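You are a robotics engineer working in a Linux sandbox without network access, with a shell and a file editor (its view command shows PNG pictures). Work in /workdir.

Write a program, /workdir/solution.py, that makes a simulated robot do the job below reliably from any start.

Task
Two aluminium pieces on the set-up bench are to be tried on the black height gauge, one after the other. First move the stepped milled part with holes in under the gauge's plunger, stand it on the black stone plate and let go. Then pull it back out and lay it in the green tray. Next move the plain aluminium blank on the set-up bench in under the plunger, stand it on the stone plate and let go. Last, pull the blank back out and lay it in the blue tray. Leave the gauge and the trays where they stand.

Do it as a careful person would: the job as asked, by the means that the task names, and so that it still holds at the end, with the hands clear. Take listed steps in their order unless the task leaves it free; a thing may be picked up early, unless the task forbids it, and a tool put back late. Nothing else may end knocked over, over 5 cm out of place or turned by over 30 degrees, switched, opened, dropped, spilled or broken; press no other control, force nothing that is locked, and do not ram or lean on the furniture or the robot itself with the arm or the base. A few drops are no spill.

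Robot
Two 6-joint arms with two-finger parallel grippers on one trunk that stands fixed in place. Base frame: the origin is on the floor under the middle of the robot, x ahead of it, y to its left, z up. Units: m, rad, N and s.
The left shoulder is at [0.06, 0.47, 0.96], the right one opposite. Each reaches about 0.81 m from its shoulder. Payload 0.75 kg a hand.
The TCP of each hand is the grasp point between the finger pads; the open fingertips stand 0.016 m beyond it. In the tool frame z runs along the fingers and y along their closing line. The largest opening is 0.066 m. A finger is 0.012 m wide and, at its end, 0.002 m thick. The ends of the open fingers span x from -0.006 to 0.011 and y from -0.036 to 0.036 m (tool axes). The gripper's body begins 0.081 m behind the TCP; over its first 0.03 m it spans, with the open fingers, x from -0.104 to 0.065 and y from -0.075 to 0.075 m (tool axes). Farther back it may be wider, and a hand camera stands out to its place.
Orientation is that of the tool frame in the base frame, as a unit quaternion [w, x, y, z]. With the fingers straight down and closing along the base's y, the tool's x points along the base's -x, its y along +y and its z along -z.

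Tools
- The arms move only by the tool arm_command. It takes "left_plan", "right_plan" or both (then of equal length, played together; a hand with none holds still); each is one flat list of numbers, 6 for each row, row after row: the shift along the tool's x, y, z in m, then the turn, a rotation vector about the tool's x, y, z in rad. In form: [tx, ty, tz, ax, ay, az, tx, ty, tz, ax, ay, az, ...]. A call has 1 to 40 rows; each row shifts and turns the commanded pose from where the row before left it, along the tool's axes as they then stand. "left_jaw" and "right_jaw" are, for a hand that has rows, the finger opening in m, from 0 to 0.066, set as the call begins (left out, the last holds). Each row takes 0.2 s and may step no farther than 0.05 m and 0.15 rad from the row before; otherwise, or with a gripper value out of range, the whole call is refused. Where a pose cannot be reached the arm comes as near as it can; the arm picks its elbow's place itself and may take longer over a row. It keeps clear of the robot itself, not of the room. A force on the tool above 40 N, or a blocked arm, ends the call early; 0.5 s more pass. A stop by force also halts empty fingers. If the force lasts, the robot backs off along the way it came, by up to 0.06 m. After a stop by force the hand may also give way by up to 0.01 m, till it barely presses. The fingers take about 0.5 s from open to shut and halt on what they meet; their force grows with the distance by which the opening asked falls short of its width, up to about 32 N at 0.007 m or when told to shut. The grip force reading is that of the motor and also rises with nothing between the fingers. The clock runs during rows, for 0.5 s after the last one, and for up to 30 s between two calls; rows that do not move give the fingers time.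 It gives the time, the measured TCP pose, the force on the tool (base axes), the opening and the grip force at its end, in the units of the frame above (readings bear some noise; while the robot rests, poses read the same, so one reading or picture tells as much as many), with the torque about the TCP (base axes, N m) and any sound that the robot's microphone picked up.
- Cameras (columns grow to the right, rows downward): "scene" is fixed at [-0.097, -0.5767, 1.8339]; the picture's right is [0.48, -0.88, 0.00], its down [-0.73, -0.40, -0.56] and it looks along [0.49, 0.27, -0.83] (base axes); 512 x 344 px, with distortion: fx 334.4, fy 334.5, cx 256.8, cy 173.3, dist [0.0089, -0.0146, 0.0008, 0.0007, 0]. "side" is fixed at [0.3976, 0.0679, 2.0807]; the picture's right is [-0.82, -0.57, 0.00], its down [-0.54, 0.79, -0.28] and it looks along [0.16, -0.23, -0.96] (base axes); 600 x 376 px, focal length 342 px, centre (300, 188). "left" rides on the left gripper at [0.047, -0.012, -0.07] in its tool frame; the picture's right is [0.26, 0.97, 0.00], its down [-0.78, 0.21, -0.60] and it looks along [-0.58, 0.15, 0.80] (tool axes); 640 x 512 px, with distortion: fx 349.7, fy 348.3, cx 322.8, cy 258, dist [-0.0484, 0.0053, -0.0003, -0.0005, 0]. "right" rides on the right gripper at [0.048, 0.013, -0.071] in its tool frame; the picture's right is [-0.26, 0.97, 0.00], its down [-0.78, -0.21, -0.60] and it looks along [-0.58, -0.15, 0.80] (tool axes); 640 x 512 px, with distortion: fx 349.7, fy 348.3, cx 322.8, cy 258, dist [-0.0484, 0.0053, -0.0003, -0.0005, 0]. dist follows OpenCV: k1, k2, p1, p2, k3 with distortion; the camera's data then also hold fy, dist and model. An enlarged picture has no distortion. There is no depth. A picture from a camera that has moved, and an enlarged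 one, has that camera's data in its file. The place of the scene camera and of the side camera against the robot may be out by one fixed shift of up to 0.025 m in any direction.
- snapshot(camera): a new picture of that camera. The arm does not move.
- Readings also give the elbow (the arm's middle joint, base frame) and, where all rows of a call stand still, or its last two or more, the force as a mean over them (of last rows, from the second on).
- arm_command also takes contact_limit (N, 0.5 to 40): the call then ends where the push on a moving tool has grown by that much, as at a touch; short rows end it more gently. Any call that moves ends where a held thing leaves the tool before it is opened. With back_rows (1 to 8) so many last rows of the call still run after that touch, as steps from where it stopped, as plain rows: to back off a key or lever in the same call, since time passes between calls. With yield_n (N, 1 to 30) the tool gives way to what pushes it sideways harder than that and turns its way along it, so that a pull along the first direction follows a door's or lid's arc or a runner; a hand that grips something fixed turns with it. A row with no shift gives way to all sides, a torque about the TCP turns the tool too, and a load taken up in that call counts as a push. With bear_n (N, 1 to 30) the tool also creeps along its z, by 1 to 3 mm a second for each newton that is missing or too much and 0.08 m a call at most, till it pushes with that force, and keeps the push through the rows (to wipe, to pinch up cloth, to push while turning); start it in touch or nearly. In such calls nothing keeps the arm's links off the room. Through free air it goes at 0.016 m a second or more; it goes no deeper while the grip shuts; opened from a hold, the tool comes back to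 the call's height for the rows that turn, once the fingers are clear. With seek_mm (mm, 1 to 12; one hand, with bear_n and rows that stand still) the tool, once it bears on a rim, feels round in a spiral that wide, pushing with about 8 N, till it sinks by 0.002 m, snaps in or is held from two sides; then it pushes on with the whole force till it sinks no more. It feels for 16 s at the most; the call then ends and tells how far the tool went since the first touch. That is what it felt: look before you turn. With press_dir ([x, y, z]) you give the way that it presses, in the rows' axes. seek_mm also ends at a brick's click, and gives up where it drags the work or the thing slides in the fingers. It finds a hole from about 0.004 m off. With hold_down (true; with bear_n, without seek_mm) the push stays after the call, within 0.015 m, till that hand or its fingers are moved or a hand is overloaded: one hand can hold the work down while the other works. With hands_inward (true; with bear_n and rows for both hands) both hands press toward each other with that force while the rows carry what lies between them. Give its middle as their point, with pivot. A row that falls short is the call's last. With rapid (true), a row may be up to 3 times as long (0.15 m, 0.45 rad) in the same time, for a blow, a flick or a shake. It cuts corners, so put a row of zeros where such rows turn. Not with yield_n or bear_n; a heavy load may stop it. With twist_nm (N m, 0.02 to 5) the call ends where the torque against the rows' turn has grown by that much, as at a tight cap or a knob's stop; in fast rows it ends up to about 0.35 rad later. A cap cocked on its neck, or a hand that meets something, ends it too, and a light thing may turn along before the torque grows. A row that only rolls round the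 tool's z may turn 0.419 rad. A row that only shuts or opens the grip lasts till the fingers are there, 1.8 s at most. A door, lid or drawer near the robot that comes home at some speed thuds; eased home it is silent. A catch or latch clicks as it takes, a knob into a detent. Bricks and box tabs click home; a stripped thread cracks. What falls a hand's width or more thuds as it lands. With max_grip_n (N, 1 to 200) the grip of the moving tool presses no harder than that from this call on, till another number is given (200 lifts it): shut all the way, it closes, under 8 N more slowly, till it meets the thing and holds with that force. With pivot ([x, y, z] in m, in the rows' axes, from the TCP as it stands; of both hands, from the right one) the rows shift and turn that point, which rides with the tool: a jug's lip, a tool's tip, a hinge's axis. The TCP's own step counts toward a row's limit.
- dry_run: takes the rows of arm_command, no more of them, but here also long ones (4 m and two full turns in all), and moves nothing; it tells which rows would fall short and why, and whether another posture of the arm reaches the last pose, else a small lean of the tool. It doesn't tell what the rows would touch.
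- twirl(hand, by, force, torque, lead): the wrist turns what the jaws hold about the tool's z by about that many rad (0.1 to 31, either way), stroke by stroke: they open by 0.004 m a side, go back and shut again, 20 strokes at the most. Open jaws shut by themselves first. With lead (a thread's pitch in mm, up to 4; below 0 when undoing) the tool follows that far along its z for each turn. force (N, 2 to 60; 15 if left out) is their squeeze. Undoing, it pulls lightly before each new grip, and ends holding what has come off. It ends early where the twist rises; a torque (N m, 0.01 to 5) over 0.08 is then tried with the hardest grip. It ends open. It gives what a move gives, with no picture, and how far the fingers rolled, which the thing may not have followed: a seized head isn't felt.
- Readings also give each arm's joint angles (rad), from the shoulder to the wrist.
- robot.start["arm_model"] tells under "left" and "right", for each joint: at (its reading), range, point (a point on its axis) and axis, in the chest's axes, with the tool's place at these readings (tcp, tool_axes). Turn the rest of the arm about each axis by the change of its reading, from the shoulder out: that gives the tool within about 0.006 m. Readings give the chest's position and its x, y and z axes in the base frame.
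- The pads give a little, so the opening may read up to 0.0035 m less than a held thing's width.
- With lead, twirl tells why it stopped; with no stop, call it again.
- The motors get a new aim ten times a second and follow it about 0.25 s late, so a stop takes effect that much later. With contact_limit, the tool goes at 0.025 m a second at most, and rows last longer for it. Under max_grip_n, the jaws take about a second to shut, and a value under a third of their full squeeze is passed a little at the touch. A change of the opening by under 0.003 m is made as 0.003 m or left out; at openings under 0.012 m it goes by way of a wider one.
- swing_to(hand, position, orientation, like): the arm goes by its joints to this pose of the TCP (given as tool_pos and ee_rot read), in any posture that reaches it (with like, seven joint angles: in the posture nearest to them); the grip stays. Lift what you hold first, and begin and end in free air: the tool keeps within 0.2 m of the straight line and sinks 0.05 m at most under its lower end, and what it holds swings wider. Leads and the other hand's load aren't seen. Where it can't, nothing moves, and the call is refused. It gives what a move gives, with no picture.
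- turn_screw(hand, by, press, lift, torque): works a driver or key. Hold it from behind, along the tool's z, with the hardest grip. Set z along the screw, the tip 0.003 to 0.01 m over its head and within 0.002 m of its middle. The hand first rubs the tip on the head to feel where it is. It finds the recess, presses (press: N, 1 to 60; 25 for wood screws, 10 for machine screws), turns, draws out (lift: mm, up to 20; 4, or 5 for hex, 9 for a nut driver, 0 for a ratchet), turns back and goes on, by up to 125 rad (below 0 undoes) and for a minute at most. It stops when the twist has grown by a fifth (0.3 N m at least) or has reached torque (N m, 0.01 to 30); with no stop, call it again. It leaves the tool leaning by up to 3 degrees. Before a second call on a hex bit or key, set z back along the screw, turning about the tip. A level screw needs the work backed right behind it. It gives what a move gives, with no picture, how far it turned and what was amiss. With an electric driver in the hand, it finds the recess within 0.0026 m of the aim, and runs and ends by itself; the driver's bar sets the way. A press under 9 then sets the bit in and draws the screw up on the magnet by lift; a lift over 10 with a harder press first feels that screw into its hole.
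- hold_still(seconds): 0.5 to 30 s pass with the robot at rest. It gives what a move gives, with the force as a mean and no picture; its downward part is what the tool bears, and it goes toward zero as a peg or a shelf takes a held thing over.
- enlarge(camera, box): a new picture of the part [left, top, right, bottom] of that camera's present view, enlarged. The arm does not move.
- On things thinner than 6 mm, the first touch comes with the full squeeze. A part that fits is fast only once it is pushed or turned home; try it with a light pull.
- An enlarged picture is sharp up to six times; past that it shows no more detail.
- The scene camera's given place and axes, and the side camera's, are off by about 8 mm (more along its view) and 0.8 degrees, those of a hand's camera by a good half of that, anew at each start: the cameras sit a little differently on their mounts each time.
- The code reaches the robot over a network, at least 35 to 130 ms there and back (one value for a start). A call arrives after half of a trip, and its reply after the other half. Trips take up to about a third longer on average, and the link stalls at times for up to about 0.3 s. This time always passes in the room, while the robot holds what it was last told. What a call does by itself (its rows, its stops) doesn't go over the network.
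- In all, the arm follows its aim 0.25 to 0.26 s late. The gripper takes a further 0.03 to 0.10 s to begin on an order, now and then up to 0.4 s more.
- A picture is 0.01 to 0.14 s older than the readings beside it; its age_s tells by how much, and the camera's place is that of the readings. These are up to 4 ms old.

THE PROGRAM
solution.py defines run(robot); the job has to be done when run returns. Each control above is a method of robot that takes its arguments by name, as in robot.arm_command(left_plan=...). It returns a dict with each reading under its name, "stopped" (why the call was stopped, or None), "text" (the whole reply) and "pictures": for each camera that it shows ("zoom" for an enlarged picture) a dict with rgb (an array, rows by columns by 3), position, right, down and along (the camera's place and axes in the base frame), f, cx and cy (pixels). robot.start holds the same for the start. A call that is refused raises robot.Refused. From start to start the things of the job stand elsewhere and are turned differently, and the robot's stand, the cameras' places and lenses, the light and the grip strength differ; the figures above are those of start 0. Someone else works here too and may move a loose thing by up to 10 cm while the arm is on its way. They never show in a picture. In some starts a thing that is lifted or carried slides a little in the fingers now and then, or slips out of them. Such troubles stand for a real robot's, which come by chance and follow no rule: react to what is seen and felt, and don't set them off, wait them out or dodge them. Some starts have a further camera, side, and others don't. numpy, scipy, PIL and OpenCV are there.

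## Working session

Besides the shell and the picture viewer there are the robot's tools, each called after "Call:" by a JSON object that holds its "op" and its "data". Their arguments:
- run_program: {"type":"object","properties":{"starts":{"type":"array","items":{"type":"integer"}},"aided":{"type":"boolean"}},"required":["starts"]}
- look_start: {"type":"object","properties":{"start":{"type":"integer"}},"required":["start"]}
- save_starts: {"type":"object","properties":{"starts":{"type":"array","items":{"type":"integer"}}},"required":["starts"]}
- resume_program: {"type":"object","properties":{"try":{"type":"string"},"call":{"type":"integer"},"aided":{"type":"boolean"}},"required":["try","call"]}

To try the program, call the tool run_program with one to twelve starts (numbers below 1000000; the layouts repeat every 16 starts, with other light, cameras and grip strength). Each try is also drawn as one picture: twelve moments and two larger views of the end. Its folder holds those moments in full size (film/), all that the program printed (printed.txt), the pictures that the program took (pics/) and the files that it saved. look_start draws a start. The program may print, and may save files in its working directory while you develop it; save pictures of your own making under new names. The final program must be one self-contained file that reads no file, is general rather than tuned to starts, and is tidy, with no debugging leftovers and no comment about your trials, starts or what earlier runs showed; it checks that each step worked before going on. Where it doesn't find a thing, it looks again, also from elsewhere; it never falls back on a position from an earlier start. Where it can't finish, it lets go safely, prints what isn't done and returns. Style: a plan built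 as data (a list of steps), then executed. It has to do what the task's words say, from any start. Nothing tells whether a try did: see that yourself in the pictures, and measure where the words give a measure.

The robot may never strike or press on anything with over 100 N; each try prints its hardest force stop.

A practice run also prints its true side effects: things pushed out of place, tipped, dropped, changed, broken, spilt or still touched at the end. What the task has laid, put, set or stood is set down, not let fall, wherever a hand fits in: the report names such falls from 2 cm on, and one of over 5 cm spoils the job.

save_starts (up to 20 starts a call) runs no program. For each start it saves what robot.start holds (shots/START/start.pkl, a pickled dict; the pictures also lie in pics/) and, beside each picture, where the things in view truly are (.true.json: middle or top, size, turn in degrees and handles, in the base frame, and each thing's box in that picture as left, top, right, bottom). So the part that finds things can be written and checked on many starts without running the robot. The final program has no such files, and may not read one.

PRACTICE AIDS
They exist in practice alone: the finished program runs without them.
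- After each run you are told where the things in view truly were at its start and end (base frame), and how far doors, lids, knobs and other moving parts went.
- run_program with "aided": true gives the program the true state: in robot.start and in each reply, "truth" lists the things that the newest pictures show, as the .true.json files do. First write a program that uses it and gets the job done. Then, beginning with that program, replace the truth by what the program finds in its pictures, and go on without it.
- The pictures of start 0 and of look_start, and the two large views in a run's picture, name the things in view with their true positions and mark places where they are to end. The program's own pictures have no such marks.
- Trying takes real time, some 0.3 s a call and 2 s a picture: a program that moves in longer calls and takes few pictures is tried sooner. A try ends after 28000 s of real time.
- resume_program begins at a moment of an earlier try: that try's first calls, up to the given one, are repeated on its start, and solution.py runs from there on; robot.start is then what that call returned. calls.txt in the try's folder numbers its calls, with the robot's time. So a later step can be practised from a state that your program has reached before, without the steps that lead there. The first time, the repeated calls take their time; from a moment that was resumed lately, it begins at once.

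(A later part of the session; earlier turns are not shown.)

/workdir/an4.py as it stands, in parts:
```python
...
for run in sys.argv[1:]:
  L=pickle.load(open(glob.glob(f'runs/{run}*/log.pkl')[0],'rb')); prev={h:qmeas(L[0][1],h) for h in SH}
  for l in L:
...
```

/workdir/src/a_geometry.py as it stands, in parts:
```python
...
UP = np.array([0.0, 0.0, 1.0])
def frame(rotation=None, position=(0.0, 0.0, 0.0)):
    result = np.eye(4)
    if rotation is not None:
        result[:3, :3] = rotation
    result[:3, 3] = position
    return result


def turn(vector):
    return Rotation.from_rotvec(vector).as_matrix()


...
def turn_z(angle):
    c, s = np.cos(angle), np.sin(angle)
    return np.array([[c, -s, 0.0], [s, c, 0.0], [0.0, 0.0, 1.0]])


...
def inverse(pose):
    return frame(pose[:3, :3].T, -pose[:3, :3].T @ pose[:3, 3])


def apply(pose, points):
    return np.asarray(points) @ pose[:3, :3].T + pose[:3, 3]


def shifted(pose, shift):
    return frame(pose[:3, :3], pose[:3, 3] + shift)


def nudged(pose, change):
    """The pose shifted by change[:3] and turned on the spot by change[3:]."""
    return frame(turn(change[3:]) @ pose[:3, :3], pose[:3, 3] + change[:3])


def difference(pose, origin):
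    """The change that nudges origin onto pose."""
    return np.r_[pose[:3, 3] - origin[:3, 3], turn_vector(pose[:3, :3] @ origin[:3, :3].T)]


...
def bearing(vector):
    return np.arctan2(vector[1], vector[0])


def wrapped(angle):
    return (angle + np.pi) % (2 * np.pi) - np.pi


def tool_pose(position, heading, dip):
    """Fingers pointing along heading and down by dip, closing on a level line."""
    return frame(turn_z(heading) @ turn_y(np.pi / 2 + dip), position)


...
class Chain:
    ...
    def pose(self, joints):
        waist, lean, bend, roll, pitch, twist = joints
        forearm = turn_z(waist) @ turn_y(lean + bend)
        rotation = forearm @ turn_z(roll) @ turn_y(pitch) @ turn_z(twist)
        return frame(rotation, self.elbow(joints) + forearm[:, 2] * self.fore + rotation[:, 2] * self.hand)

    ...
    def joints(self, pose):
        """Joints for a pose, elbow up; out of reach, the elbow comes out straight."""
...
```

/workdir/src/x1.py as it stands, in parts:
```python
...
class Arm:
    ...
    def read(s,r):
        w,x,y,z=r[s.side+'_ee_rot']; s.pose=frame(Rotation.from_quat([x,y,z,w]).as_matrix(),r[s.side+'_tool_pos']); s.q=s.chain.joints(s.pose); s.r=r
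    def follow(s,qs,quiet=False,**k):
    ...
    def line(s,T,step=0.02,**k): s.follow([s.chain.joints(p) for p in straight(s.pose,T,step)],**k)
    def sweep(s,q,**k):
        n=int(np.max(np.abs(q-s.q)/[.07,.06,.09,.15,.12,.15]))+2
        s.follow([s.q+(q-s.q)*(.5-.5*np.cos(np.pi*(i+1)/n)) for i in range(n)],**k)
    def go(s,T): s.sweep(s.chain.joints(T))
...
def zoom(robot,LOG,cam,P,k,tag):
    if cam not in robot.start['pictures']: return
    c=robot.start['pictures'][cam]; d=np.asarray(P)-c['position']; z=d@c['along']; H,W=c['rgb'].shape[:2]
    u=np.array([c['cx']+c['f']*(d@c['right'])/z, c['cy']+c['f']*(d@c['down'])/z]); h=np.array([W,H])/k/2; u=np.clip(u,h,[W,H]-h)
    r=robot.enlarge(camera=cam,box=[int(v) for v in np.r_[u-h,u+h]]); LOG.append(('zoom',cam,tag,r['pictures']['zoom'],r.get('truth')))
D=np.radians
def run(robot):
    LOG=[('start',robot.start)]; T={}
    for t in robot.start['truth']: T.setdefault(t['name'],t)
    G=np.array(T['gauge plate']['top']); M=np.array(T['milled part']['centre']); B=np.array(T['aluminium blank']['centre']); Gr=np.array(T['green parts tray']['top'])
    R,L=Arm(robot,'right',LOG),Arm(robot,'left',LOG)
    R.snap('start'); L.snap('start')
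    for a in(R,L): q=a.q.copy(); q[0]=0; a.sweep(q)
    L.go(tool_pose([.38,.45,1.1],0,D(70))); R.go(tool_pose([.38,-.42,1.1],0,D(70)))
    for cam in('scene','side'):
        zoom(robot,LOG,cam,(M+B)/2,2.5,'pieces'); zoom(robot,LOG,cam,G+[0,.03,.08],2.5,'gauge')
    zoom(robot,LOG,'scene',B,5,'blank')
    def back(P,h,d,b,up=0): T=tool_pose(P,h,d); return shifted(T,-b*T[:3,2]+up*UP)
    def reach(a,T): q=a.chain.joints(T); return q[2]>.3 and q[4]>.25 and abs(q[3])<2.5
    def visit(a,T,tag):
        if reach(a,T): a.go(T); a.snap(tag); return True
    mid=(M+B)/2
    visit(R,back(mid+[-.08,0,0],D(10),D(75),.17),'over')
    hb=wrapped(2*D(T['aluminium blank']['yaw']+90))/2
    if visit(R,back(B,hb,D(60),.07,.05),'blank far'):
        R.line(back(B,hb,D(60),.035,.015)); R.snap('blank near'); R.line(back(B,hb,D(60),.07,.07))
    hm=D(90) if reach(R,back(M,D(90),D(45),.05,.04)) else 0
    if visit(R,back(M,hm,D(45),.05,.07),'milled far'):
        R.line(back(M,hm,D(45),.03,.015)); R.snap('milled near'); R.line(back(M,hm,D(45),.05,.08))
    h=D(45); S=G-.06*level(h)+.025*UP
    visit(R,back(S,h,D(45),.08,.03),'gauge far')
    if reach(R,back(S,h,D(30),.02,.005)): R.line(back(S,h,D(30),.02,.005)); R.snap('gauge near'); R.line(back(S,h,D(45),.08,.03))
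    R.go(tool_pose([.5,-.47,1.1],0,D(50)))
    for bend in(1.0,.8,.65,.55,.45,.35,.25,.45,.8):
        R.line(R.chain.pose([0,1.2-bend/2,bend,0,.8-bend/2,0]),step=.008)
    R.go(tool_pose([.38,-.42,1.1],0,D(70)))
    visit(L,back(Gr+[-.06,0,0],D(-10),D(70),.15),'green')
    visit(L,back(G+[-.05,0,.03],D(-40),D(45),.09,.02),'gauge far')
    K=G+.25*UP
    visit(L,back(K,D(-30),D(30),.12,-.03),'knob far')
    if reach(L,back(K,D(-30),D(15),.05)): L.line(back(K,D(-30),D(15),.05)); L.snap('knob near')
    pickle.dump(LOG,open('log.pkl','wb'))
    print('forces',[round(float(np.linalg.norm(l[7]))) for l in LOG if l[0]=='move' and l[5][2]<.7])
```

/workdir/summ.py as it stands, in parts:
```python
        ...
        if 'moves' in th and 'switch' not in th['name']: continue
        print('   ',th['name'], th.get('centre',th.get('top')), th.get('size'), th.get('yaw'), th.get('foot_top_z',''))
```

View /workdir/v/a.png

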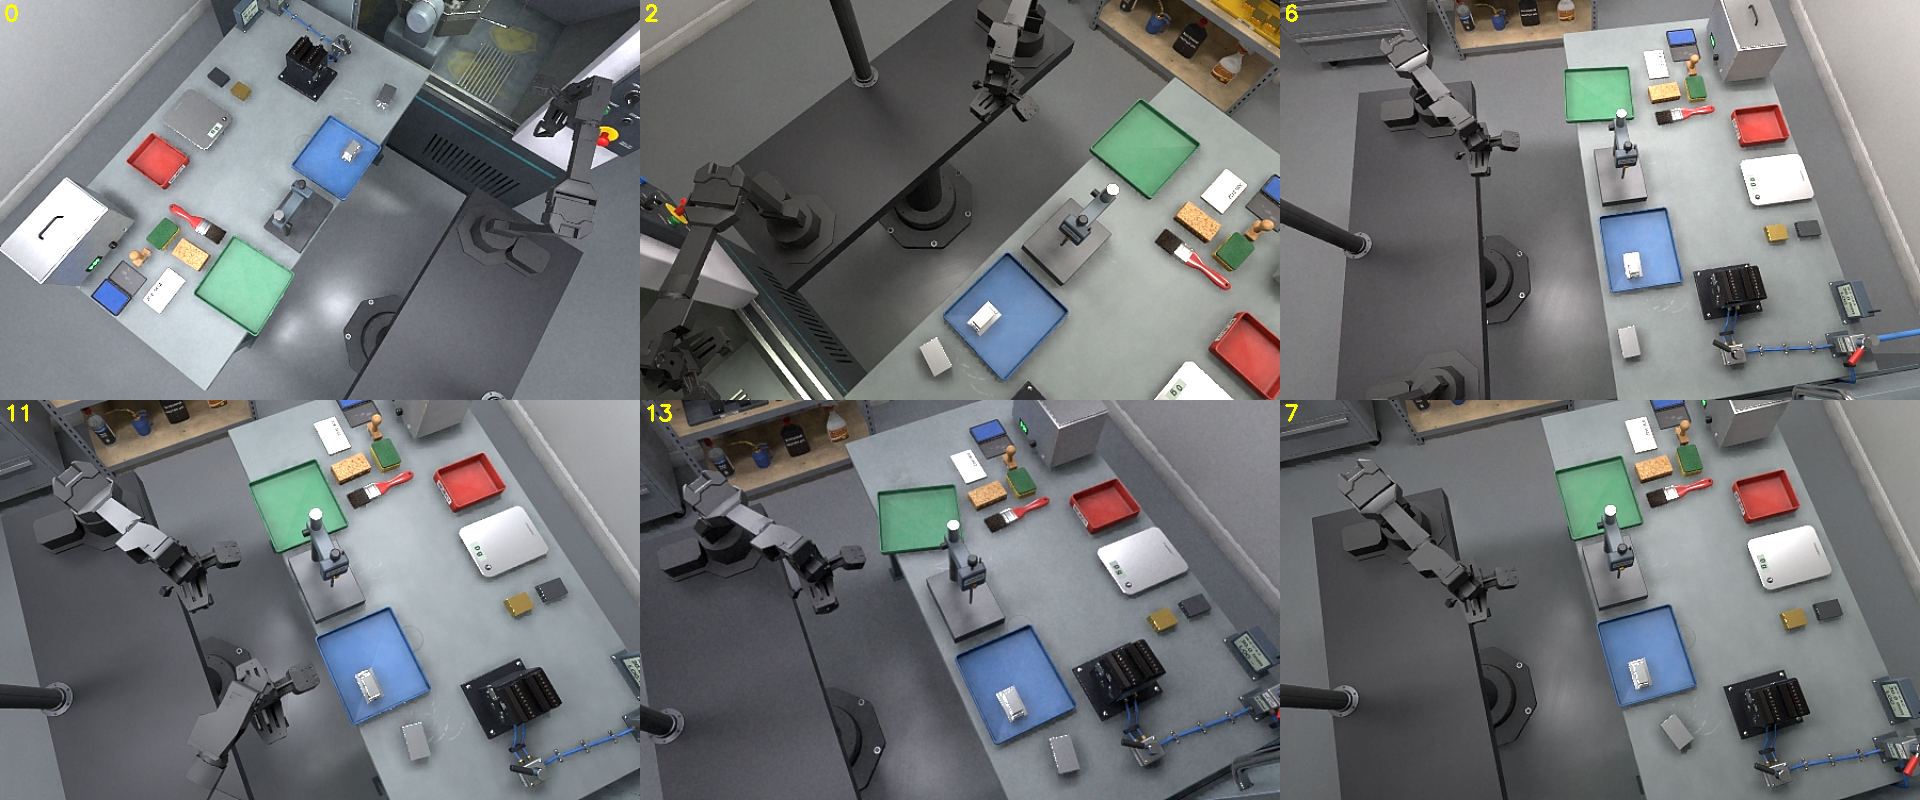

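```bash
cd /workdir && python3 - <<'E'
s=open('src/x1.py').read()
head=s[:s.index('def run(robot):')]
body='''def run(robot):
    LOG=[('start',robot.start)]; T={}
    def upd(tr):
        for t in reversed(tr or []): T[t['name']]=t
    upd(robot.start['truth'])
    G=np.array(T['gauge plate']['top']); Gr=np.array(T['green parts tray']['top']); Bl=np.array(T['blue blank tray'].get('top',T['blue blank tray'].get('centre')))
    P=lambda n: np.array(T[n]['centre'])
    R,L=Arm(robot,'right',LOG),Arm(robot,'left',LOG)
    for a in(R,L): q=a.q.copy(); q[0]=0; a.sweep(q)
    for a,y in((L,.47),(R,-.47)):
        Tp=tool_pose([.36,y,1.1],0,D(70)); a.go(Tp)
        x,yy,z,w=Rotation.from_matrix(a.aim[:3,:3]).as_quat()
        try:
            r=robot.swing_to(hand=a.side,position=a.aim[:3,3].tolist(),orientation=[w,x,yy,z]); q0=a.q; a.read(r); print('swing',(a.q-q0)*1e3,(a.chain.joints(a.aim)-a.q)*1e3, r['t'])
        except robot.Refused as e: print('refused',e)
    for cam in('scene','side'):
        zoom(robot,LOG,cam,Bl,3,'blue'); zoom(robot,LOG,cam,Gr,3,'green'); zoom(robot,LOG,cam,G+[0,.03,.08],2.5,'gauge'); zoom(robot,LOG,cam,[.65,P('aluminium blank')[1],.87],3,'blank')
    def back(P,h,d,b,up=0): T=tool_pose(P,h,d); return shifted(T,-b*T[:3,2]+up*UP)
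    def reach(a,T): q=a.chain.joints(T); return q[2]>.3 and q[4]>.25 and abs(q[3])<2.5
    def snap(a,tag): a.snap(tag); upd(LOG[-1][6])
    def first(a,Ts,tag,line=False):
        for T in Ts:
            if reach(a,T): (a.line if line else a.go)(T); snap(a,tag); return T
    def brg(a,p): return bearing(p-a.chain.shoulder)
    first(R,[back(G+[0,0,.03],brg(R,G)+D(-8),D(55),b) for b in(.16,.18,.2,.24)],'gauge far')
    first(R,[back(G+[0,0,.03],brg(R,G),D(45),b) for b in(.10,.12,.14,.16)],'gauge near',True)
    R.line(shifted(R.pose,-.06*R.pose[:3,2]+.03*UP))
    for n,tag in(('milled part','milled'),('aluminium blank','blank')):
        first(R,[back(P(n)+[0,0,.01],brg(R,P(n)),D(65),b,-.02) for b in(.15,.17,.2,.24)],tag+' far')
        for k in range(2):
            p=P(n); h=wrapped(2*(D(T[n]['yaw']+90)-brg(R,p)))/2+brg(R,p)
            Ts=[back(p*[1,1,0]+[0,0,.885],h-np.sign(h-brg(R,p))*D(s),D(d),b) for s in(0,15,30,60) for d in(55,45) for b in([.12],[.055])[k]]
            first(R,Ts,tag+(' mid',' near')[k],k==1)
        R.line(shifted(R.pose,-.06*R.pose[:3,2]+.04*UP))
    zoom(robot,LOG,'scene',P('aluminium blank'),3,'blank')
    R.go(tool_pose([.62,-.42,1.1],0,D(10)))
    for cam in('scene','side'): zoom(robot,LOG,cam,R.pose[:3,3]-.09*R.pose[:3,2],5,'hand')
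    LOG.append(('pose',R.pose))
    R.go(tool_pose([.36,-.47,1.1],0,D(70)))
    first(L,[back(Gr+[0,0,0],brg(L,Gr),D(65),.18,-.02)],'green')
    first(L,[back(G+[-.02,0,.03],D(-30),D(50),b) for b in(.15,.17,.2,.24)],'gauge far')
    K=G+.09*UP
    for d in(20,15,10):
        if reach(L,back(K,D(-28),D(d),0,.02)):
            L.go(back(K,D(-28),D(d),.07)); snap(L,'rod far')
            L.line(back(K,D(-28),D(d),0.002)); snap(L,'rod near')
            L.follow([L.q],left_jaw=0.0,max_grip_n=12); L.follow([L.q]*6); print('gap',L.r['left_finger_gap'],L.r['left_gripper_force'])
            z0=L.pose[2,3]; L.line(shifted(L.pose,.018*UP),step=.005); snap(L,'rod up'); print('rose',L.pose[2,3]-z0,T['gauge plunger']['now'])
            L.line(shifted(L.pose,-.018*UP),step=.005); L.follow([L.q]*4,left_jaw=0.05); L.line(back(K,D(-28),D(d),.07)); break
    pickle.dump(LOG,open('log.pkl','wb'))
    print('maxforce',max(round(float(np.linalg.norm(l[7]))) for l in LOG if l[0]=='move'))
'''
open('src/x2.py','w').write(head+body)
E
cat src/a_geometry.py src/x2.py > solution.py
```

```text
(no output)
```

Call:
{"op": "run_program", "data": {"starts": [1,7], "aided": true}}

```text
start 1: the program ran to its end; ended at 85 s after 53 calls; force stops 0; side effects: none; picture: runs/010_start1/film.png
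truly, at the start (base frame, m): milled part middle [0.61, -0.343, 0.873], turned 180.0 degrees; gauge plate top [0.62, -0.068, 0.89], turned -90.0 degrees; green parts tray top [0.604, 0.265, 0.854], turned 84.0 degrees; aluminium blank middle [0.547, -0.514, 0.87], turned 38.0 degrees; blue blank tray top [0.64, -0.293, 0.854], turned -90.0 degrees; gauge plunger middle [0.62, -0.068, 1.081], slid to -0.0 (shut 0.0, open 0.07); gauge data button middle [0.62, -0.086, 1.044], slid to -0.0 (shut 0.0, open 0.002); height gauge middle [0.62, -0.033, 0.995], turned -90.0 degrees; blue blank tray middle [0.64, -0.293, 0.861], turned -90.0 degrees
truly, at the end (base frame, m): milled part middle [0.61, -0.343, 0.873], turned 180.0 degrees; gauge plate top [0.62, -0.068, 0.89], turned -90.0 degrees; green parts tray top [0.604, 0.265, 0.854], turned 84.0 degrees; aluminium blank middle [0.547, -0.514, 0.87], turned 38.0 degrees; blue blank tray top [0.64, -0.293, 0.854], turned -90.0 degrees; gauge data button middle [0.62, -0.086, 1.044], slid to -0.0 (shut 0.0, open 0.002); height gauge middle [0.62, -0.033, 0.995], turned -90.0 degrees; gauge plunger middle [0.62, -0.068, 1.081], slid to -0.0 (shut 0.0, open 0.07); blue blank tray middle [0.64, -0.293, 0.861], turned -90.0 degrees; green parts tray middle [0.604, 0.265, 0.861], turned 84.0 degrees; chip brush middle [0.9, 0.182, 0.858], turned -176.0 degrees
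truly, parts that move: gauge plunger slides from 0 (shut) to 70 (open) mm: -0 at the start, -0 to 11.5 on the way, -0 at the end; gauge data button slides from 0 (shut) to 2 (open) mm: -0 at the start, -0 to -0 on the way, -0 at the end; bench vise right jaw slides from 0 (shut) to 6 (open) mm: 0 at the start, 0 to 0 on the way, 0 at the end; bench vise left jaw slides from 0 (shut) to 6 (open) mm: 0 at the start, 0 to 0 on the way, 0 at the end; bench vise lever turns from -35 (shut) to 35 (open) degrees: 35 at the start, 35 to 35 on the way, 35 at the end
swing [-30.3  -3.3   4.3  34.2  -5.3 -24.1] [ 0.3 -9.2 -3.3 -1.6  0.3  2.7] 13.6
swing [ 6.3  0.3  3.1 -8.1  0.9  4.8] [  7.3 -13.1  -1.2  -6.6  -2.7   8.4] 16.8
gap 0.0057 13.7
rose 0.011399999999999966 0.0115
maxforce 33

start 7: the program ran to its end; ended at 56 s after 38 calls; force stops 0; side effects: none; picture: runs/010_start7/film.png
truly, at the start (base frame, m): milled part middle [0.628, -0.15, 0.873], turned 180.0 degrees; gauge plate top [0.638, 0.125, 0.89], turned -90.0 degrees; green parts tray top [0.658, 0.42, 0.854], turned -90.0 degrees; aluminium blank middle [0.675, -0.326, 0.87], turned 21.0 degrees; blue blank tray top [0.658, -0.1, 0.854], turned -90.0 degrees; start button middle [0.025, -0.598, 1.105], slid to -0.0 (shut 0.0, open 0.004); gauge plunger middle [0.638, 0.125, 1.081], slid to -0.0 (shut 0.0, open 0.07); gauge data button middle [0.638, 0.107, 1.044], slid to -0.0 (shut 0.0, open 0.002); main switch middle [0.008, -0.591, 1.285], turned to 45.0 degrees (shut -45.0, open 45.0); height gauge middle [0.638, 0.16, 0.995], turned -90.0 degrees; emergency stop button middle [-0.045, -0.578, 1.02], slid to 0.0 (shut 0.0, open 0.008)
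truly, at the end (base frame, m): milled part middle [0.628, -0.15, 0.873], turned 180.0 degrees; gauge plate top [0.638, 0.125, 0.89], turned -90.0 degrees; green parts tray top [0.658, 0.42, 0.854], turned -90.0 degrees; aluminium blank middle [0.675, -0.326, 0.87], turned 21.0 degrees; blue blank tray top [0.658, -0.1, 0.854], turned -90.0 degrees; gauge plunger middle [0.638, 0.125, 1.081], slid to -0.0 (shut 0.0, open 0.07); height gauge middle [0.638, 0.16, 0.995], turned -90.0 degrees; green parts tray middle [0.658, 0.42, 0.861], turned -90.0 degrees; blue blank tray middle [0.658, -0.1, 0.861], turned -90.0 degrees; start button middle [0.025, -0.598, 1.105], slid to -0.0 (shut 0.0, open 0.004); vise clamp switch middle [0.008, -0.591, 1.19], turned to -45.0 degrees (shut -45.0, open 45.0); main switch middle [0.008, -0.591, 1.285], turned to 45.0 degrees (shut -45.0, open 45.0); stop button middle [-0.045, -0.598, 1.105], slid to -0.0 (shut 0.0, open 0.004); emergency stop button middle [-0.045, -0.578, 1.02], slid to 0.0 (shut 0.0, open 0.008)
truly, parts that move: start button slides from 0 (shut) to 4 (open) mm: -0 at the start, -0 to -0 on the way, -0 at the end; gauge plunger slides from 0 (shut) to 70 (open) mm: -0 at the start, -0 to -0 on the way, -0 at the end; gauge data button slides from 0 (shut) to 2 (open) mm: -0 at the start, -0 to -0 on the way, -0 at the end; main switch turns from -45 (shut) to 45 (open) degrees: 45 at the start, 45 to 45 on the way, 45 at the end; emergency stop button slides from 0 (shut) to 8 (open) mm: 0 at the start, 0 to 0 on the way, 0 at the end; bench vise right jaw slides from 0 (shut) to 6 (open) mm: 0 at the start, 0 to 0 on the way, 0 at the end; bench vise left jaw slides from 0 (shut) to 6 (open) mm: 0 at the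 start, 0 to 0 on the way, 0 at the end; bench vise lever turns from -35 (shut) to 35 (open) degrees: 35 at the start, 35 to 35 on the way, 35 at the end
swing [-17.6  -2.5   3.7  21.8  -3.3 -13. ] [ -6.9 -11.4  -1.4   5.8   2.   -4.8] 11.2
swing [-9.9 -1.3  8.2 17.2 -4.9 -7. ] [ -2.7 -13.4  -4.4   0.8   0.7   0.6] 14.8
maxforce 36
```

```bash
cd /workdir && python3 - <<'E'
import pickle,numpy as np,cv2
exec(open('src/a_geometry.py').read())
ims=[]
for r in('010_start1','010_start7'):
    L=pickle.load(open(f'runs/{r}/log.pkl','rb'))
    T=[l[1] for l in L if l[0]=='pose'][0]
    for l in L:
        if l[0]=='zoom' and l[2]=='hand':
            p=l[3]; im=(255*(p['rgb'][:,:,::-1]/255.)**.55).astype(np.uint8); im=cv2.resize(im,None,fx=1.5,fy=1.5,interpolation=cv2.INTER_CUBIC)
            print(r,l[1],p['f'],np.round(inverse(T)[:3,:3]@p['along'],2), np.linalg.norm(T[:3,3]-p['position']))
            o=np.zeros((570,900,3),np.uint8); o[:im.shape[0],:im.shape[1]]=im[:570,:900]; ims.append(o)
cv2.imwrite('v/a.png',np.vstack([np.hstack(ims[i:i+2]) for i in range(0,4,2)]))
E
```

```text
010_start1 scene 1842.7 [ 0.88  0.42 -0.23] 0.748828798858591
010_start1 side 1594.8 [ 0.99 -0.09  0.12] 0.989593017356125
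010_start7 scene 2301.4 [ 0.84  0.14 -0.53] 1.307663488822717
010_start7 side 2039.0 [0.94 0.27 0.19] 1.025330288248621
```

View /workdir/v/a.png

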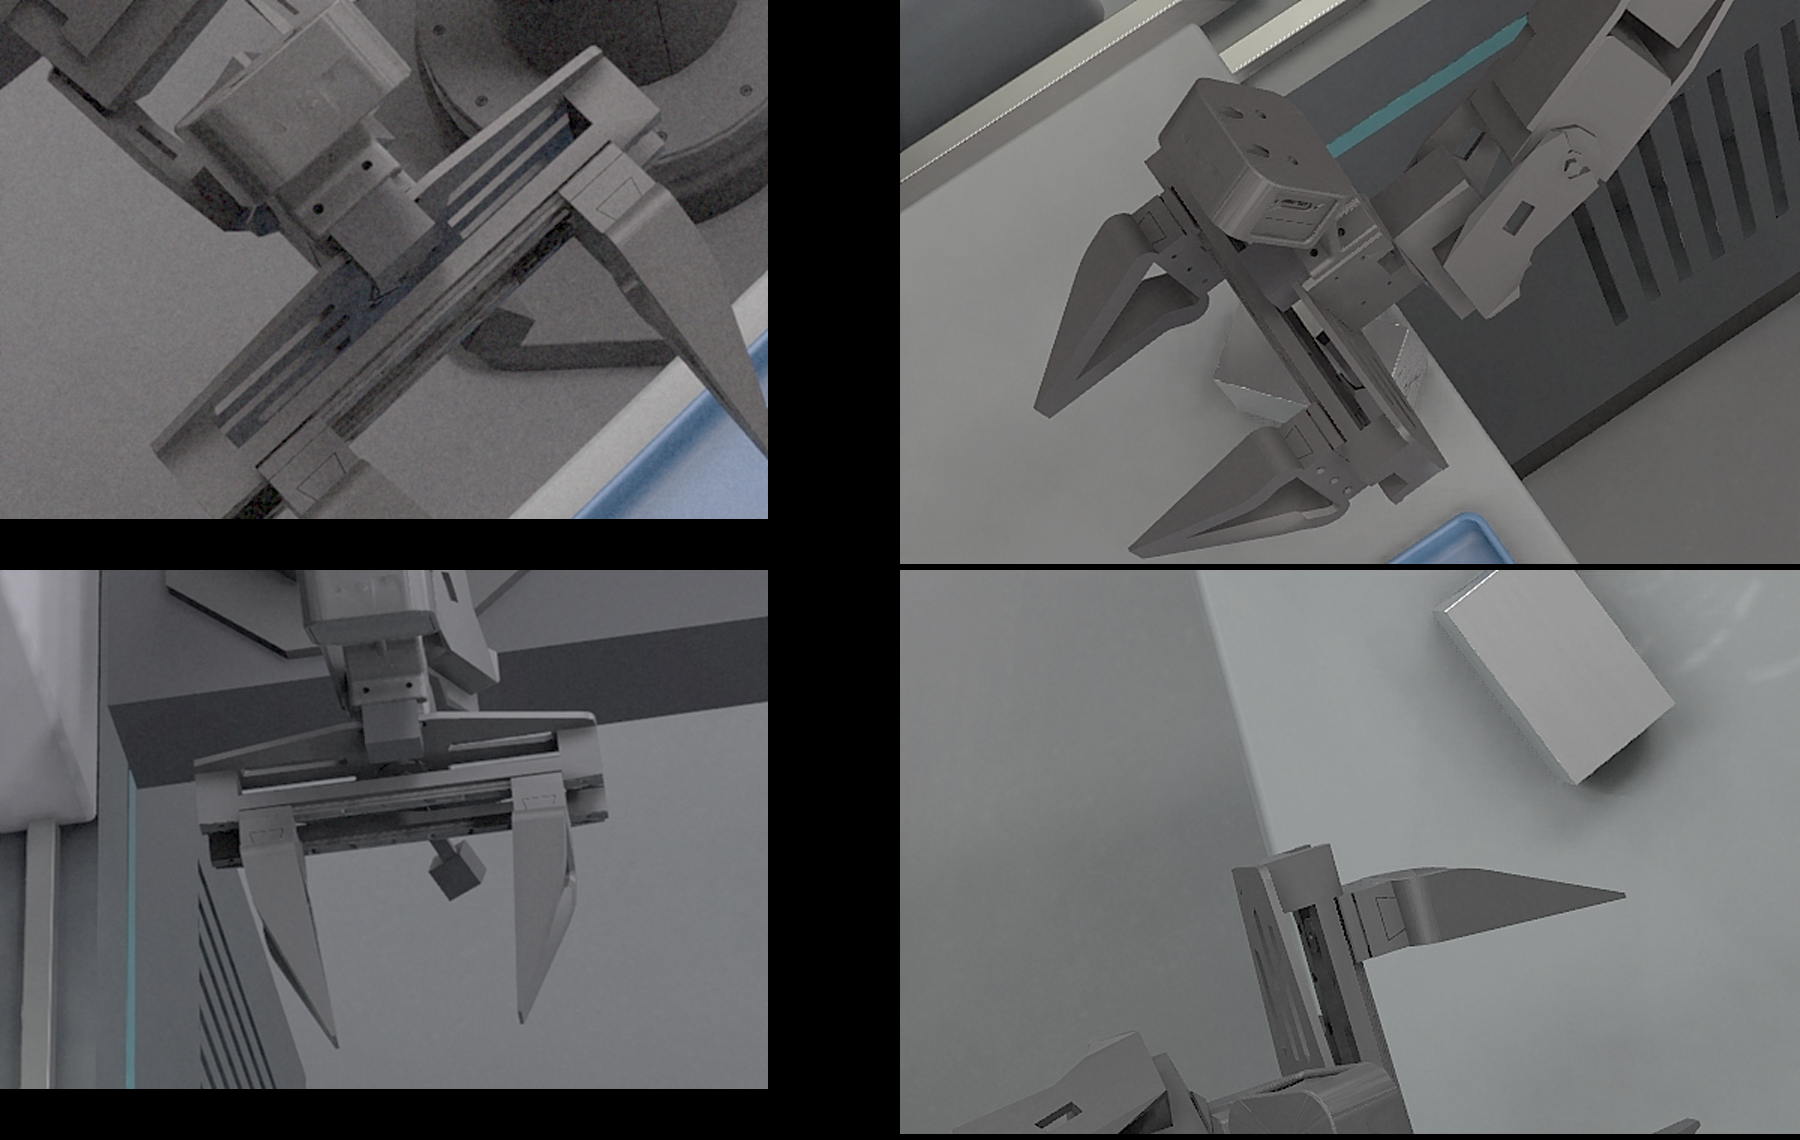

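```bash
cd /workdir
cat > src/b_shapes.py <<'E'


# --------------------------------------------------------------------------
# Shapes of the things
# --------------------------------------------------------------------------

BENCH = 0.85
TRAY_FLOOR = 0.004
PLATE_TOP = 0.04


def box(x, y, z):
    """A box between the given (low, high) bounds, as centre, half size and corner radius."""
    bounds = np.array([x, y, z], float)
    return np.r_[bounds.mean(1), (bounds[:, 1] - bounds[:, 0]) / 2, 0.0]


def block(width, length, bottom, top):
    return box((-length / 2, length / 2), (-width / 2, width / 2), (bottom, top))


def post(x, y, radius, bottom, top):
    return np.array([x, y, (bottom + top) / 2, radius, radius, (top - bottom) / 2, radius])


def distance_to(solids, points):
    """How far each point is from the nearest of the solids; below zero inside."""
    out = np.abs(points[..., None, :] - solids[:, :3]) - solids[:, 3:6]
    flat = out[..., :2] + solids[:, 6:]
    side = np.linalg.norm(np.maximum(flat, 0), axis=-1) + np.minimum(flat.max(-1), 0) - solids[:, 6]
    high = out[..., 2]
    return (np.hypot(np.maximum(side, 0), np.maximum(high, 0)) + np.minimum(np.maximum(side, high), 0)).min(-1)


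def edge(start, end, spacing, faces=None, radius=0.0):
    """Rows for short bits of an edge: place, extent, the normals of the faces there, and an outline's offset."""
    count = max(1, round(np.linalg.norm(end - start) / spacing))
    step = (end - start) / count
    faces = np.zeros(6) if faces is None else np.ravel(faces)
    return [np.r_[start + step * (i + 0.5), step, faces, radius] for i in range(count)]


def edges_of(solids, spacing, trim=0.0):
    rows, axes = [], np.eye(3)
    for solid in solids:
        centre, half, radius = solid[:3], solid[3:6], solid[6]
        for along in range(3):
            run = axes[along] * (half[along] - trim)
            if radius == 0 and half[along] > trim + 0.002:
                for a, b in ((1, 1), (1, -1), (-1, 1), (-1, -1)):
                    faces = a * axes[along - 1], b * axes[along - 2]
                    middle = centre + (faces[0] + faces[1]) * half
                    rows += edge(middle - run, middle + run, spacing, faces)
        if radius:
            run = UP * half[2]
            for side in (radius, -radius):
                rows += edge(centre - run, centre + run, spacing, radius=side)
    return np.array(rows)


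class Body:
    """A rigid thing: solids to keep clear of, edges to find it by, and its pose, with the origin at its foot."""

    def __init__(self, name, solids, edges):
        self.name, self.solids, self.pose = name, np.array(solids), None
        self.edges = edges[distance_to(self.solids, edges[:, :3]) + np.abs(edges[:, 12]) > -0.001]

    @property
    def place(self):
        return self.pose[:3, 3]

    def distance(self, points):
        return distance_to(self.solids, apply(inverse(self.pose), points))


class Piece(Body):
    """A work piece, long along its x; the last of its solids is the one to grip."""

    def __init__(self, name, solids):
        super().__init__(name, solids, edges_of(solids, 0.005))
        self.length, self.width = 2 * self.solids[-1, 3:5]
        self.height = self.solids[-1, 2] + self.solids[-1, 5]


def milled_part():
    return Piece("milled part", [block(0.05, 0.08, 0.0, 0.005), block(0.034, 0.076, 0.005, 0.011),
                                 block(0.028, 0.056, 0.011, 0.038)])


def blank():
    return Piece("blank", [block(0.05, 0.08, 0.0, 0.04)])


def tray(name):
    walls = [box((-0.125, 0.125), (side * 0.111 - 0.004, side * 0.111 + 0.004), (0.0, 0.022)) for side in (1, -1)]
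    walls += [box((side * 0.121 - 0.004, side * 0.121 + 0.004), (-0.115, 0.115), (0.0, 0.022)) for side in (1, -1)]
    return Body(name, walls, edges_of([block(0.23, 0.25, 0.0, 0.022)], 0.01, trim=0.012))


def height_gauge():
    """The origin lies under the plunger, and y runs from there to the column."""
    plate = box((-0.075, 0.075), (-0.065, 0.135), (0.0, PLATE_TOP))
    rod, knob = post(0.0, 0.0, 0.004, 0.072, 0.18), post(0.0, 0.0, 0.013, 0.283, 0.301)
    head = box((-0.03, 0.03), (-0.015, 0.015), (0.18, 0.252))
    arm = box((-0.017, 0.017), (0.015, 0.124), (0.205, 0.235))
    column = post(0.0, 0.105, 0.014, PLATE_TOP, 0.29)
    stem, aerial = post(0.0, 0.0, 0.004, 0.252, 0.273), post(0.024, 0.007, 0.0025, 0.252, 0.275)
    clamp = box((-0.045, -0.017), (0.095, 0.115), (0.21, 0.23))
    button = box((-0.007, 0.007), (-0.021, -0.015), (0.187, 0.201))
    edges = np.vstack([edges_of([plate, rod, knob, column, stem, aerial], 0.007),
                       edges_of([head, arm], 0.007, trim=0.006)])
    return Body("gauge", [plate, head, arm, column, aerial, clamp, button, rod, stem, knob], edges)
E
cat > src/c_vision.py <<'E'


# --------------------------------------------------------------------------
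# Finding shapes in pictures by their edges
# --------------------------------------------------------------------------

def camera_pose(picture):
    axes = np.column_stack([picture["right"], picture["down"], picture["along"]])
    return frame(Rotation.from_matrix(axes).as_matrix(), picture["position"])


def look_up(image, pixels):
    pixels = pixels.astype(np.float32)
    return cv2.remap(image, pixels[..., 0], pixels[..., 1], cv2.INTER_LINEAR)


class View:
    """A picture freed of distortion, the run of its edges, and the camera's pose."""

    def __init__(self, picture, pose):
        self.pose = pose
        self.focal = picture["f"]
        self.centre = np.array([picture["cx"], picture["cy"]], np.float32)
        lens = np.array([[self.focal, 0, picture["cx"]], [0, picture.get("fy", self.focal), picture["cy"]], [0, 0, 1]])
        square = np.array([lens[0], [0, self.focal, picture["cy"]], lens[2]])
        rgb = cv2.undistort(picture["rgb"], lens, np.array(picture.get("dist", np.zeros(5))), None, square)
        self.image = cv2.GaussianBlur(rgb.astype(np.float32), (0, 0), 1.0)
        self.free = np.zeros(rgb.shape[:2], np.float32)
        self.free[4:-4, 4:-4] = 1.0
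        detail = self.image - cv2.GaussianBlur(self.image, (0, 0), 4.0) * 0.5
        dx, dy = (cv2.Sobel(detail, cv2.CV_32F, i, 1 - i, scale=0.125) for i in (1, 0))
        xx, yy, xy = (cv2.GaussianBlur((a * b).mean(2), (0, 0), 1.2) for a, b in ((dx, dx), (dy, dy), (dx, dy)))
        self.noise = max(float(np.sqrt(np.percentile(xx + yy, 30))), 0.1)
        self.grain = np.dstack([xx - yy, 2 * xy]) / (xx + yy + (2.5 * self.noise) ** 2)[..., None]

    def pixels(self, points):
        seen = apply(inverse(self.pose), points)
        return seen[..., :2] / np.maximum(seen[..., 2:], 0.005) * self.focal + self.centre

    def on_level(self, pixels, height):
        """Where the rays through the pixels meet a level plane."""
        rays = np.c_[(pixels - self.centre) / self.focal, np.ones(len(pixels))] @ self.pose[:3, :3].T
        return self.pose[:3, 3] + rays * (height - self.pose[2, 3]) / np.minimum(rays[:, 2:], -1e-3)

    def cover(self, points, margin=5):
        """Leave the part of the picture behind these points out of account."""
        hull = cv2.convexHull(self.pixels(points).astype(np.int32))
        cv2.fillConvexPoly(self.free, hull, 0.0)
        cv2.polylines(self.free, [hull], True, 0.0, 2 * margin)

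    def draw(self, edges, poses):
        """Pixel, normal, length and depth of each bit of edge, for poses given in the camera's frame."""
        edges, poses = edges.astype(np.float32), poses.astype(np.float32)
        x, y, z = np.moveaxis(poses[:, :3, :3] @ edges[:, :3].T + poses[:, :3, 3:], 1, 0)
        dx, dy, dz = np.moveaxis(poses[:, :3, :3] @ edges[:, 3:6].T, 1, 0)
        eye = -np.einsum("nij,ni->nj", poses[:, :3, :3], poses[:, :3, 3])
        faces = [eye @ face.T >= (edges[:, :3] * face).sum(1) for face in (edges[:, 6:9], edges[:, 9:12])]
        shown = (faces[0] | faces[1]) & (z > 0.02)
        z = np.maximum(z, 0.02)
        nx, ny = y / z * dz - dy, dx - x / z * dz
        length = np.hypot(nx, ny) + 1e-9
        nx, ny = nx / length, ny / length
        scale = self.focal / z
        offset = edges[:, 12] * np.sqrt(1 + ((nx * x + ny * y) / z) ** 2)
        pixel = np.dstack([(x + nx * offset) * scale, (y + ny * offset) * scale]) + self.centre
        return pixel, np.dstack([nx, ny]), length * scale * shown, z

    def agreement(self, grain, pixel, normal):
        """1 where the picture has an edge across the normal, -1 where it has one along it."""
        found = look_up(grain, pixel)
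        nx, ny = normal[..., 0], normal[..., 1]
        return found[..., 0] * (nx * nx - ny * ny) + found[..., 1] * 2 * nx * ny

    def rough_scores(self, edges, poses, blur):
        grain = cv2.GaussianBlur(self.grain * self.free[..., None], (0, 0), blur)
        edges = edges[::len(edges) // 110 + 1]
        scores = []
        for batch in np.array_split(poses, len(poses) // 1000 + 1):
            pixel, normal, length, _ = self.draw(edges, batch)
            length = np.minimum(length, 20.0)
            scores.append((self.agreement(grain, pixel, normal) * length).sum(1) / (length.sum(1) + 1e-6))
        return np.concatenate(scores)

    def nearest_edges(self, pixel, normal, reach):
        """For each pixel, how far along its normal the likeliest edge lies, and how clear that edge is."""
        across = np.arange(-reach - 2, reach + 3)
        spots = pixel[:, None] + across[:, None] * normal[:, None]
        along = normal[:, None, ::-1] * (1, -1)
        profile = np.mean([look_up(self.image, spots + along * k) for k in (-4, -2, 0, 2, 4)], axis=0)
        slope = np.sqrt(((profile[:, 2:] - profile[:, :-2]) ** 2).mean(2)) / 2
        before, here, after = slope[:, :-2], slope[:, 1:-1], slope[:, 2:]
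        agreement = np.maximum(self.agreement(self.grain, spots[:, 2:-2], normal[:, None]), 0)
        clear = (here >= before) * (here > after) * np.sqrt(agreement) * here / (here + 3 * self.noise)
        best = np.argmax(clear * np.exp(-(across[2:-2] / reach) ** 2), axis=1)
        pick = np.arange(len(pixel)), best
        fraction = (after - before)[pick] / (2 * (2 * here - before - after)[pick] + 1e-6)
        return best - reach + np.clip(fraction, -0.5, 0.5), clear[pick]


def hidden(points, eye, bodies, margin):
    """Which of the points lie behind a solid of the bodies, given as (body, pose)."""
    result = np.zeros(len(points), bool)
    for body, pose in bodies:
        start, end = apply(inverse(pose), points)[:, None], apply(inverse(pose), eye)
        half = body.solids[:, 3:6] - 0.15 * body.solids[:, 6:] - 0.0007
        way = end - start + 1e-9
        low, high = ((body.solids[:, :3] + side * half - start) / way for side in (-1, 1))
        enter, leave = np.minimum(low, high).max(2), np.maximum(low, high).min(2)
        result |= ((enter < leave) & (enter > 0) & (enter < 1)
                   & (enter * np.linalg.norm(way, axis=2) > margin[:, None])).any(1)
    return result


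def shown_edges(view, camera, body, pose, bodies):
    """The bits of a body's edges that are in plain view: rows, world points, pixels, normals, lengths, depths."""
    pixel, normal, length, depth = (part[0] for part in view.draw(body.edges, (inverse(camera) @ pose)[None]))
    points = apply(pose, body.edges[:, :3])
    keep = (length > 0.5) & (look_up(view.free, pixel[None])[0] > 0.9)
    keep &= ~hidden(points, camera[:3, 3], bodies, 1.5 * np.abs(body.edges[:, 12]))
    return [part[keep] for part in (body.edges, points, pixel, normal, np.minimum(length, 20.0), depth)]


Fit = namedtuple("Fit", "camera pose quality extent strain")


def refine(view, camera, pivot, doubt, landmarks, body=None, pose=None, reaches=(10, 8, 6, 5, 4, 3, 2, 2)):
    """Draw the camera, and a body that slides and turns on its level, onto the picture's edges.

    doubt says how far the camera may shift, and turn about the pivot, from the view's own pose.
    The quality is the share of edge found, of the body or else of the landmarks.
    """
    prior = np.r_[1 / np.square(doubt), 1e2, 1e2, 1.0]
    mount = frame(position=apply(inverse(view.pose), pivot))
    for reach in reaches:
        bodies = [(mark, mark.pose) for mark in landmarks] + [(body, pose)] * (body is not None)
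        change = np.r_[difference(camera @ mount, view.pose @ mount), 0.0, 0.0, 0.0]
        matrix, vector = np.diag(prior), -prior * change
        found = extent = 0.0
        for thing, place in bodies:
            _, points, pixel, normal, length, depth = shown_edges(view, camera, thing, place, bodies)
            if thing is body:
                found = extent = 0.0
            if len(points) == 0:
                continue
            miss, clear = view.nearest_edges(pixel, normal, reach)
            slant = -((pixel - view.centre) * normal).sum(1)
            pull = np.c_[normal * view.focal, slant] / depth[:, None] @ camera[:3, :3].T
            slide = np.c_[pull[:, :2], np.cross(points - place[:3, 3], pull)[:, 2]] * (thing is body)
            slopes = np.c_[-pull, -np.cross(points - (camera @ mount)[:3, 3], pull), slide]
            weight = clear * length / 25 / (1 + (miss / (0.5 * reach)) ** 2) / (0.4 * reach) ** 2
            matrix += slopes.T @ (slopes * weight[:, None])
            vector += slopes.T @ (miss * weight)
            found += (length * np.minimum(clear / 0.4, 1.0) * np.exp(-(miss / 2.0) ** 2)).sum()
            extent += length.sum()
        step = np.linalg.solve(matrix, vector)
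        camera = nudged(camera @ mount, step[:6]) @ inverse(mount)
        if body is not None:
            pose = nudged(pose, np.r_[step[6:8], 0.0, 0.0, 0.0, step[8]])
    return Fit(camera, pose, found / max(extent, 1.0), extent, float(change ** 2 @ prior))


def distinct(view, edges, poses, scores, count):
    """Indices of the best poses, leaving out those that look like a better one."""
    order = np.argsort(-scores)[:400]
    pixel = view.draw(edges[::len(edges) // 20 + 1], poses[order])[0]
    chosen = []
    for i in range(len(order)):
        if len(chosen) < count and all(np.abs(pixel[i] - pixel[k]).mean() > 5 for k in chosen):
            chosen.append(i)
    return order[chosen]


def worth(fit):
    return fit.quality - 0.004 * fit.strain


def find_camera(view, pivot, doubt, landmarks):
    """The camera's pose from the landmarks in view; None if too little of them shows."""
    bodies = [(mark, mark.pose) for mark in landmarks]
    rows = []
    for mark in landmarks:
        edges, points = shown_edges(view, view.pose, mark, mark.pose, bodies)[:2]
        rows.append(np.c_[points, edges[:, 3:6] @ mark.pose[:3, :3].T, np.zeros((len(edges), 6)), edges[:, 12]])
    edges = np.vstack(rows)
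    if len(edges) < 15:
        return None
    changes = np.random.default_rng(0).normal(size=(20000, 6)) * doubt
    turns = turn(changes[:, 3:])
    poses = np.tile(np.eye(4), (len(changes), 1, 1))
    poses[:, :3, :3], poses[:, :3, 3] = turns, pivot - turns @ pivot + changes[:, :3]
    poses = inverse(view.pose) @ poses
    scores = view.rough_scores(edges, poses, 4.0)
    return max((refine(view, inverse(poses[i]), pivot, doubt, landmarks)
                for i in distinct(view, edges, poses, scores, 6)), key=worth)


def find_body(view, camera, pivot, doubt, landmarks, body, spots, yaws):
    """The best fit of an upright body with its foot near one of the spots, at one of the yaws."""
    poses = np.tile(np.eye(4), (len(spots), len(yaws), 1, 1))
    poses[..., :3, :3], poses[..., :3, 3] = turn(np.outer(yaws, UP)), spots[:, None]
    poses = poses.reshape(-1, 4, 4)
    seen = inverse(camera) @ poses
    scores = view.rough_scores(body.edges, seen, 2.5)
    return max((refine(view, camera, pivot, doubt, landmarks, body, poses[i])
                for i in distinct(view, body.edges, seen, scores, 8)), key=worth)
E
sed -i '1i from collections import namedtuple\n' src/a_geometry.py
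cat > dev.py <<'E'
import pickle,glob,time,json,sys
for f in sorted(glob.glob('src/[a-w]_*.py')): exec(compile(open(f).read(),f,'exec'))
np.set_printoptions(precision=1,suppress=True,linewidth=200)
D=np.radians
def truth_poses(tr,T=None):
    T={} if T is None else T
    for t in tr or []:
        n=t['name']
        if n in('milled part','aluminium blank'): T[n.split()[-1] if n[0]=='a' else 'milled']=frame(turn_z(D(t['yaw']+90)),t['centre'][:2]+[t['foot_top_z'][0]])
        elif n=='gauge plate': T['gauge']=frame(turn_z(D(t['yaw']+90)),t['top'][:2]+[.85])
        elif 'tray' in n and 'top' in t and n.split()[0] in('blue','green'): T[n.split()[0]]=frame(turn_z(D(t['yaw'])),t['top'][:2]+[.85])
    return T
def bodies(T):
    B=dict(milled=milled_part(),blank=blank(),gauge=height_gauge(),blue=tray('blue'),green=tray('green'))
    for k in B: B[k].pose=T.get(k)
    return B
def overlay(view,camera,items,text='',k=1,flip=False,gamma=.7):
    im=(255*(np.clip(view.image[:,:,::-1],0,255)/255)**gamma).astype(np.uint8); im[view.free<.5]=im[view.free<.5]//2+np.uint8([0,0,50])
    im=cv2.resize(im,None,fx=k,fy=k,interpolation=cv2.INTER_CUBIC)
    for b,p in items:
        _,pts,px,n,l,d=shown_edges(view,camera,b,p,items)
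        if len(px)==0: continue
        m,c=view.nearest_edges(px,n,2)
        for u,mm,cc in zip(px,m,c): cv2.circle(im,tuple(int(v*16) for v in (u+.5)*k-.5),20,(0,255,0) if abs(mm)<1.6 and cc>.2 else (0,0,255),-1,cv2.LINE_AA,4)
    if flip: im=im[::-1,::-1].copy()
    cv2.putText(im,text,(4,18),0,.6,(0,255,255),2); return im
def sheet(ims,cols,w=480,name='v/a.png'):
    h=int(w*max(i.shape[0]/i.shape[1] for i in ims)); out=[]
    for im in ims:
        k=w/im.shape[1]; im=cv2.resize(im,(w,min(h,int(im.shape[0]*k))),interpolation=cv2.INTER_AREA); o=np.zeros((h,w,3),np.uint8); o[:im.shape[0]]=im; out.append(o)
    while len(out)%cols: out.append(out[0]*0)
    cv2.imwrite(name,np.vstack([np.hstack(out[i:i+cols]) for i in range(0,len(out),cols)]))
def entries(run):
    L=pickle.load(open(glob.glob(f'runs/{run}*')[0]+'/log.pkl','rb')); T=truth_poses(L[0][1]['truth'])
    for l in L:
        if l[0] in('hand','zoom'): T=truth_poses(l[-1],dict(T)); yield l,T
E
cat > t1.py <<'E'
exec(open('dev.py').read())
ims=[]
for run in('010_start1','010_start7'):
  for l,T in entries(run):
    if l[0]=='zoom' and l[2] in('blue','gauge'):
        B=bodies(T); v=View(l[3],camera_pose(l[3])); t=time.time()
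        marks=[B['blue'],B['milled']] if l[2]=='blue' else [B['gauge']]
        f=find_camera(v,marks[0].place,np.array([.015]*3+[.015]*3),marks)
        print(run,l[1],l[2],round(f.quality,2),round(f.extent),round(f.strain,1),round(time.time()-t,2),v.noise)
        ims.append(overlay(v,f.camera,[(m,m.pose) for m in marks],k=1.25))
sheet(ims,3,640)
E
python3 t1.py
```

```text
010_start1 scene blue 0.72 2419 3.8 0.1 0.8346647620201111
010_start1 scene gauge 0.77 1692 0.8 0.09 0.8371922373771667
010_start1 side blue 0.85 1752 2.8 0.09 0.2654578387737274
010_start1 side gauge 0.9 1121 1.4 0.08 0.26798534393310547
010_start7 scene blue 0.72 1883 4.3 0.1 0.3289075493812561
010_start7 scene gauge 0.81 1573 2.5 0.08 0.3324560225009918
010_start7 side blue 0.87 2222 3.9 0.1 0.2794490158557892
010_start7 side gauge 0.81 1375 2.7 0.1 0.2783265709877014
```

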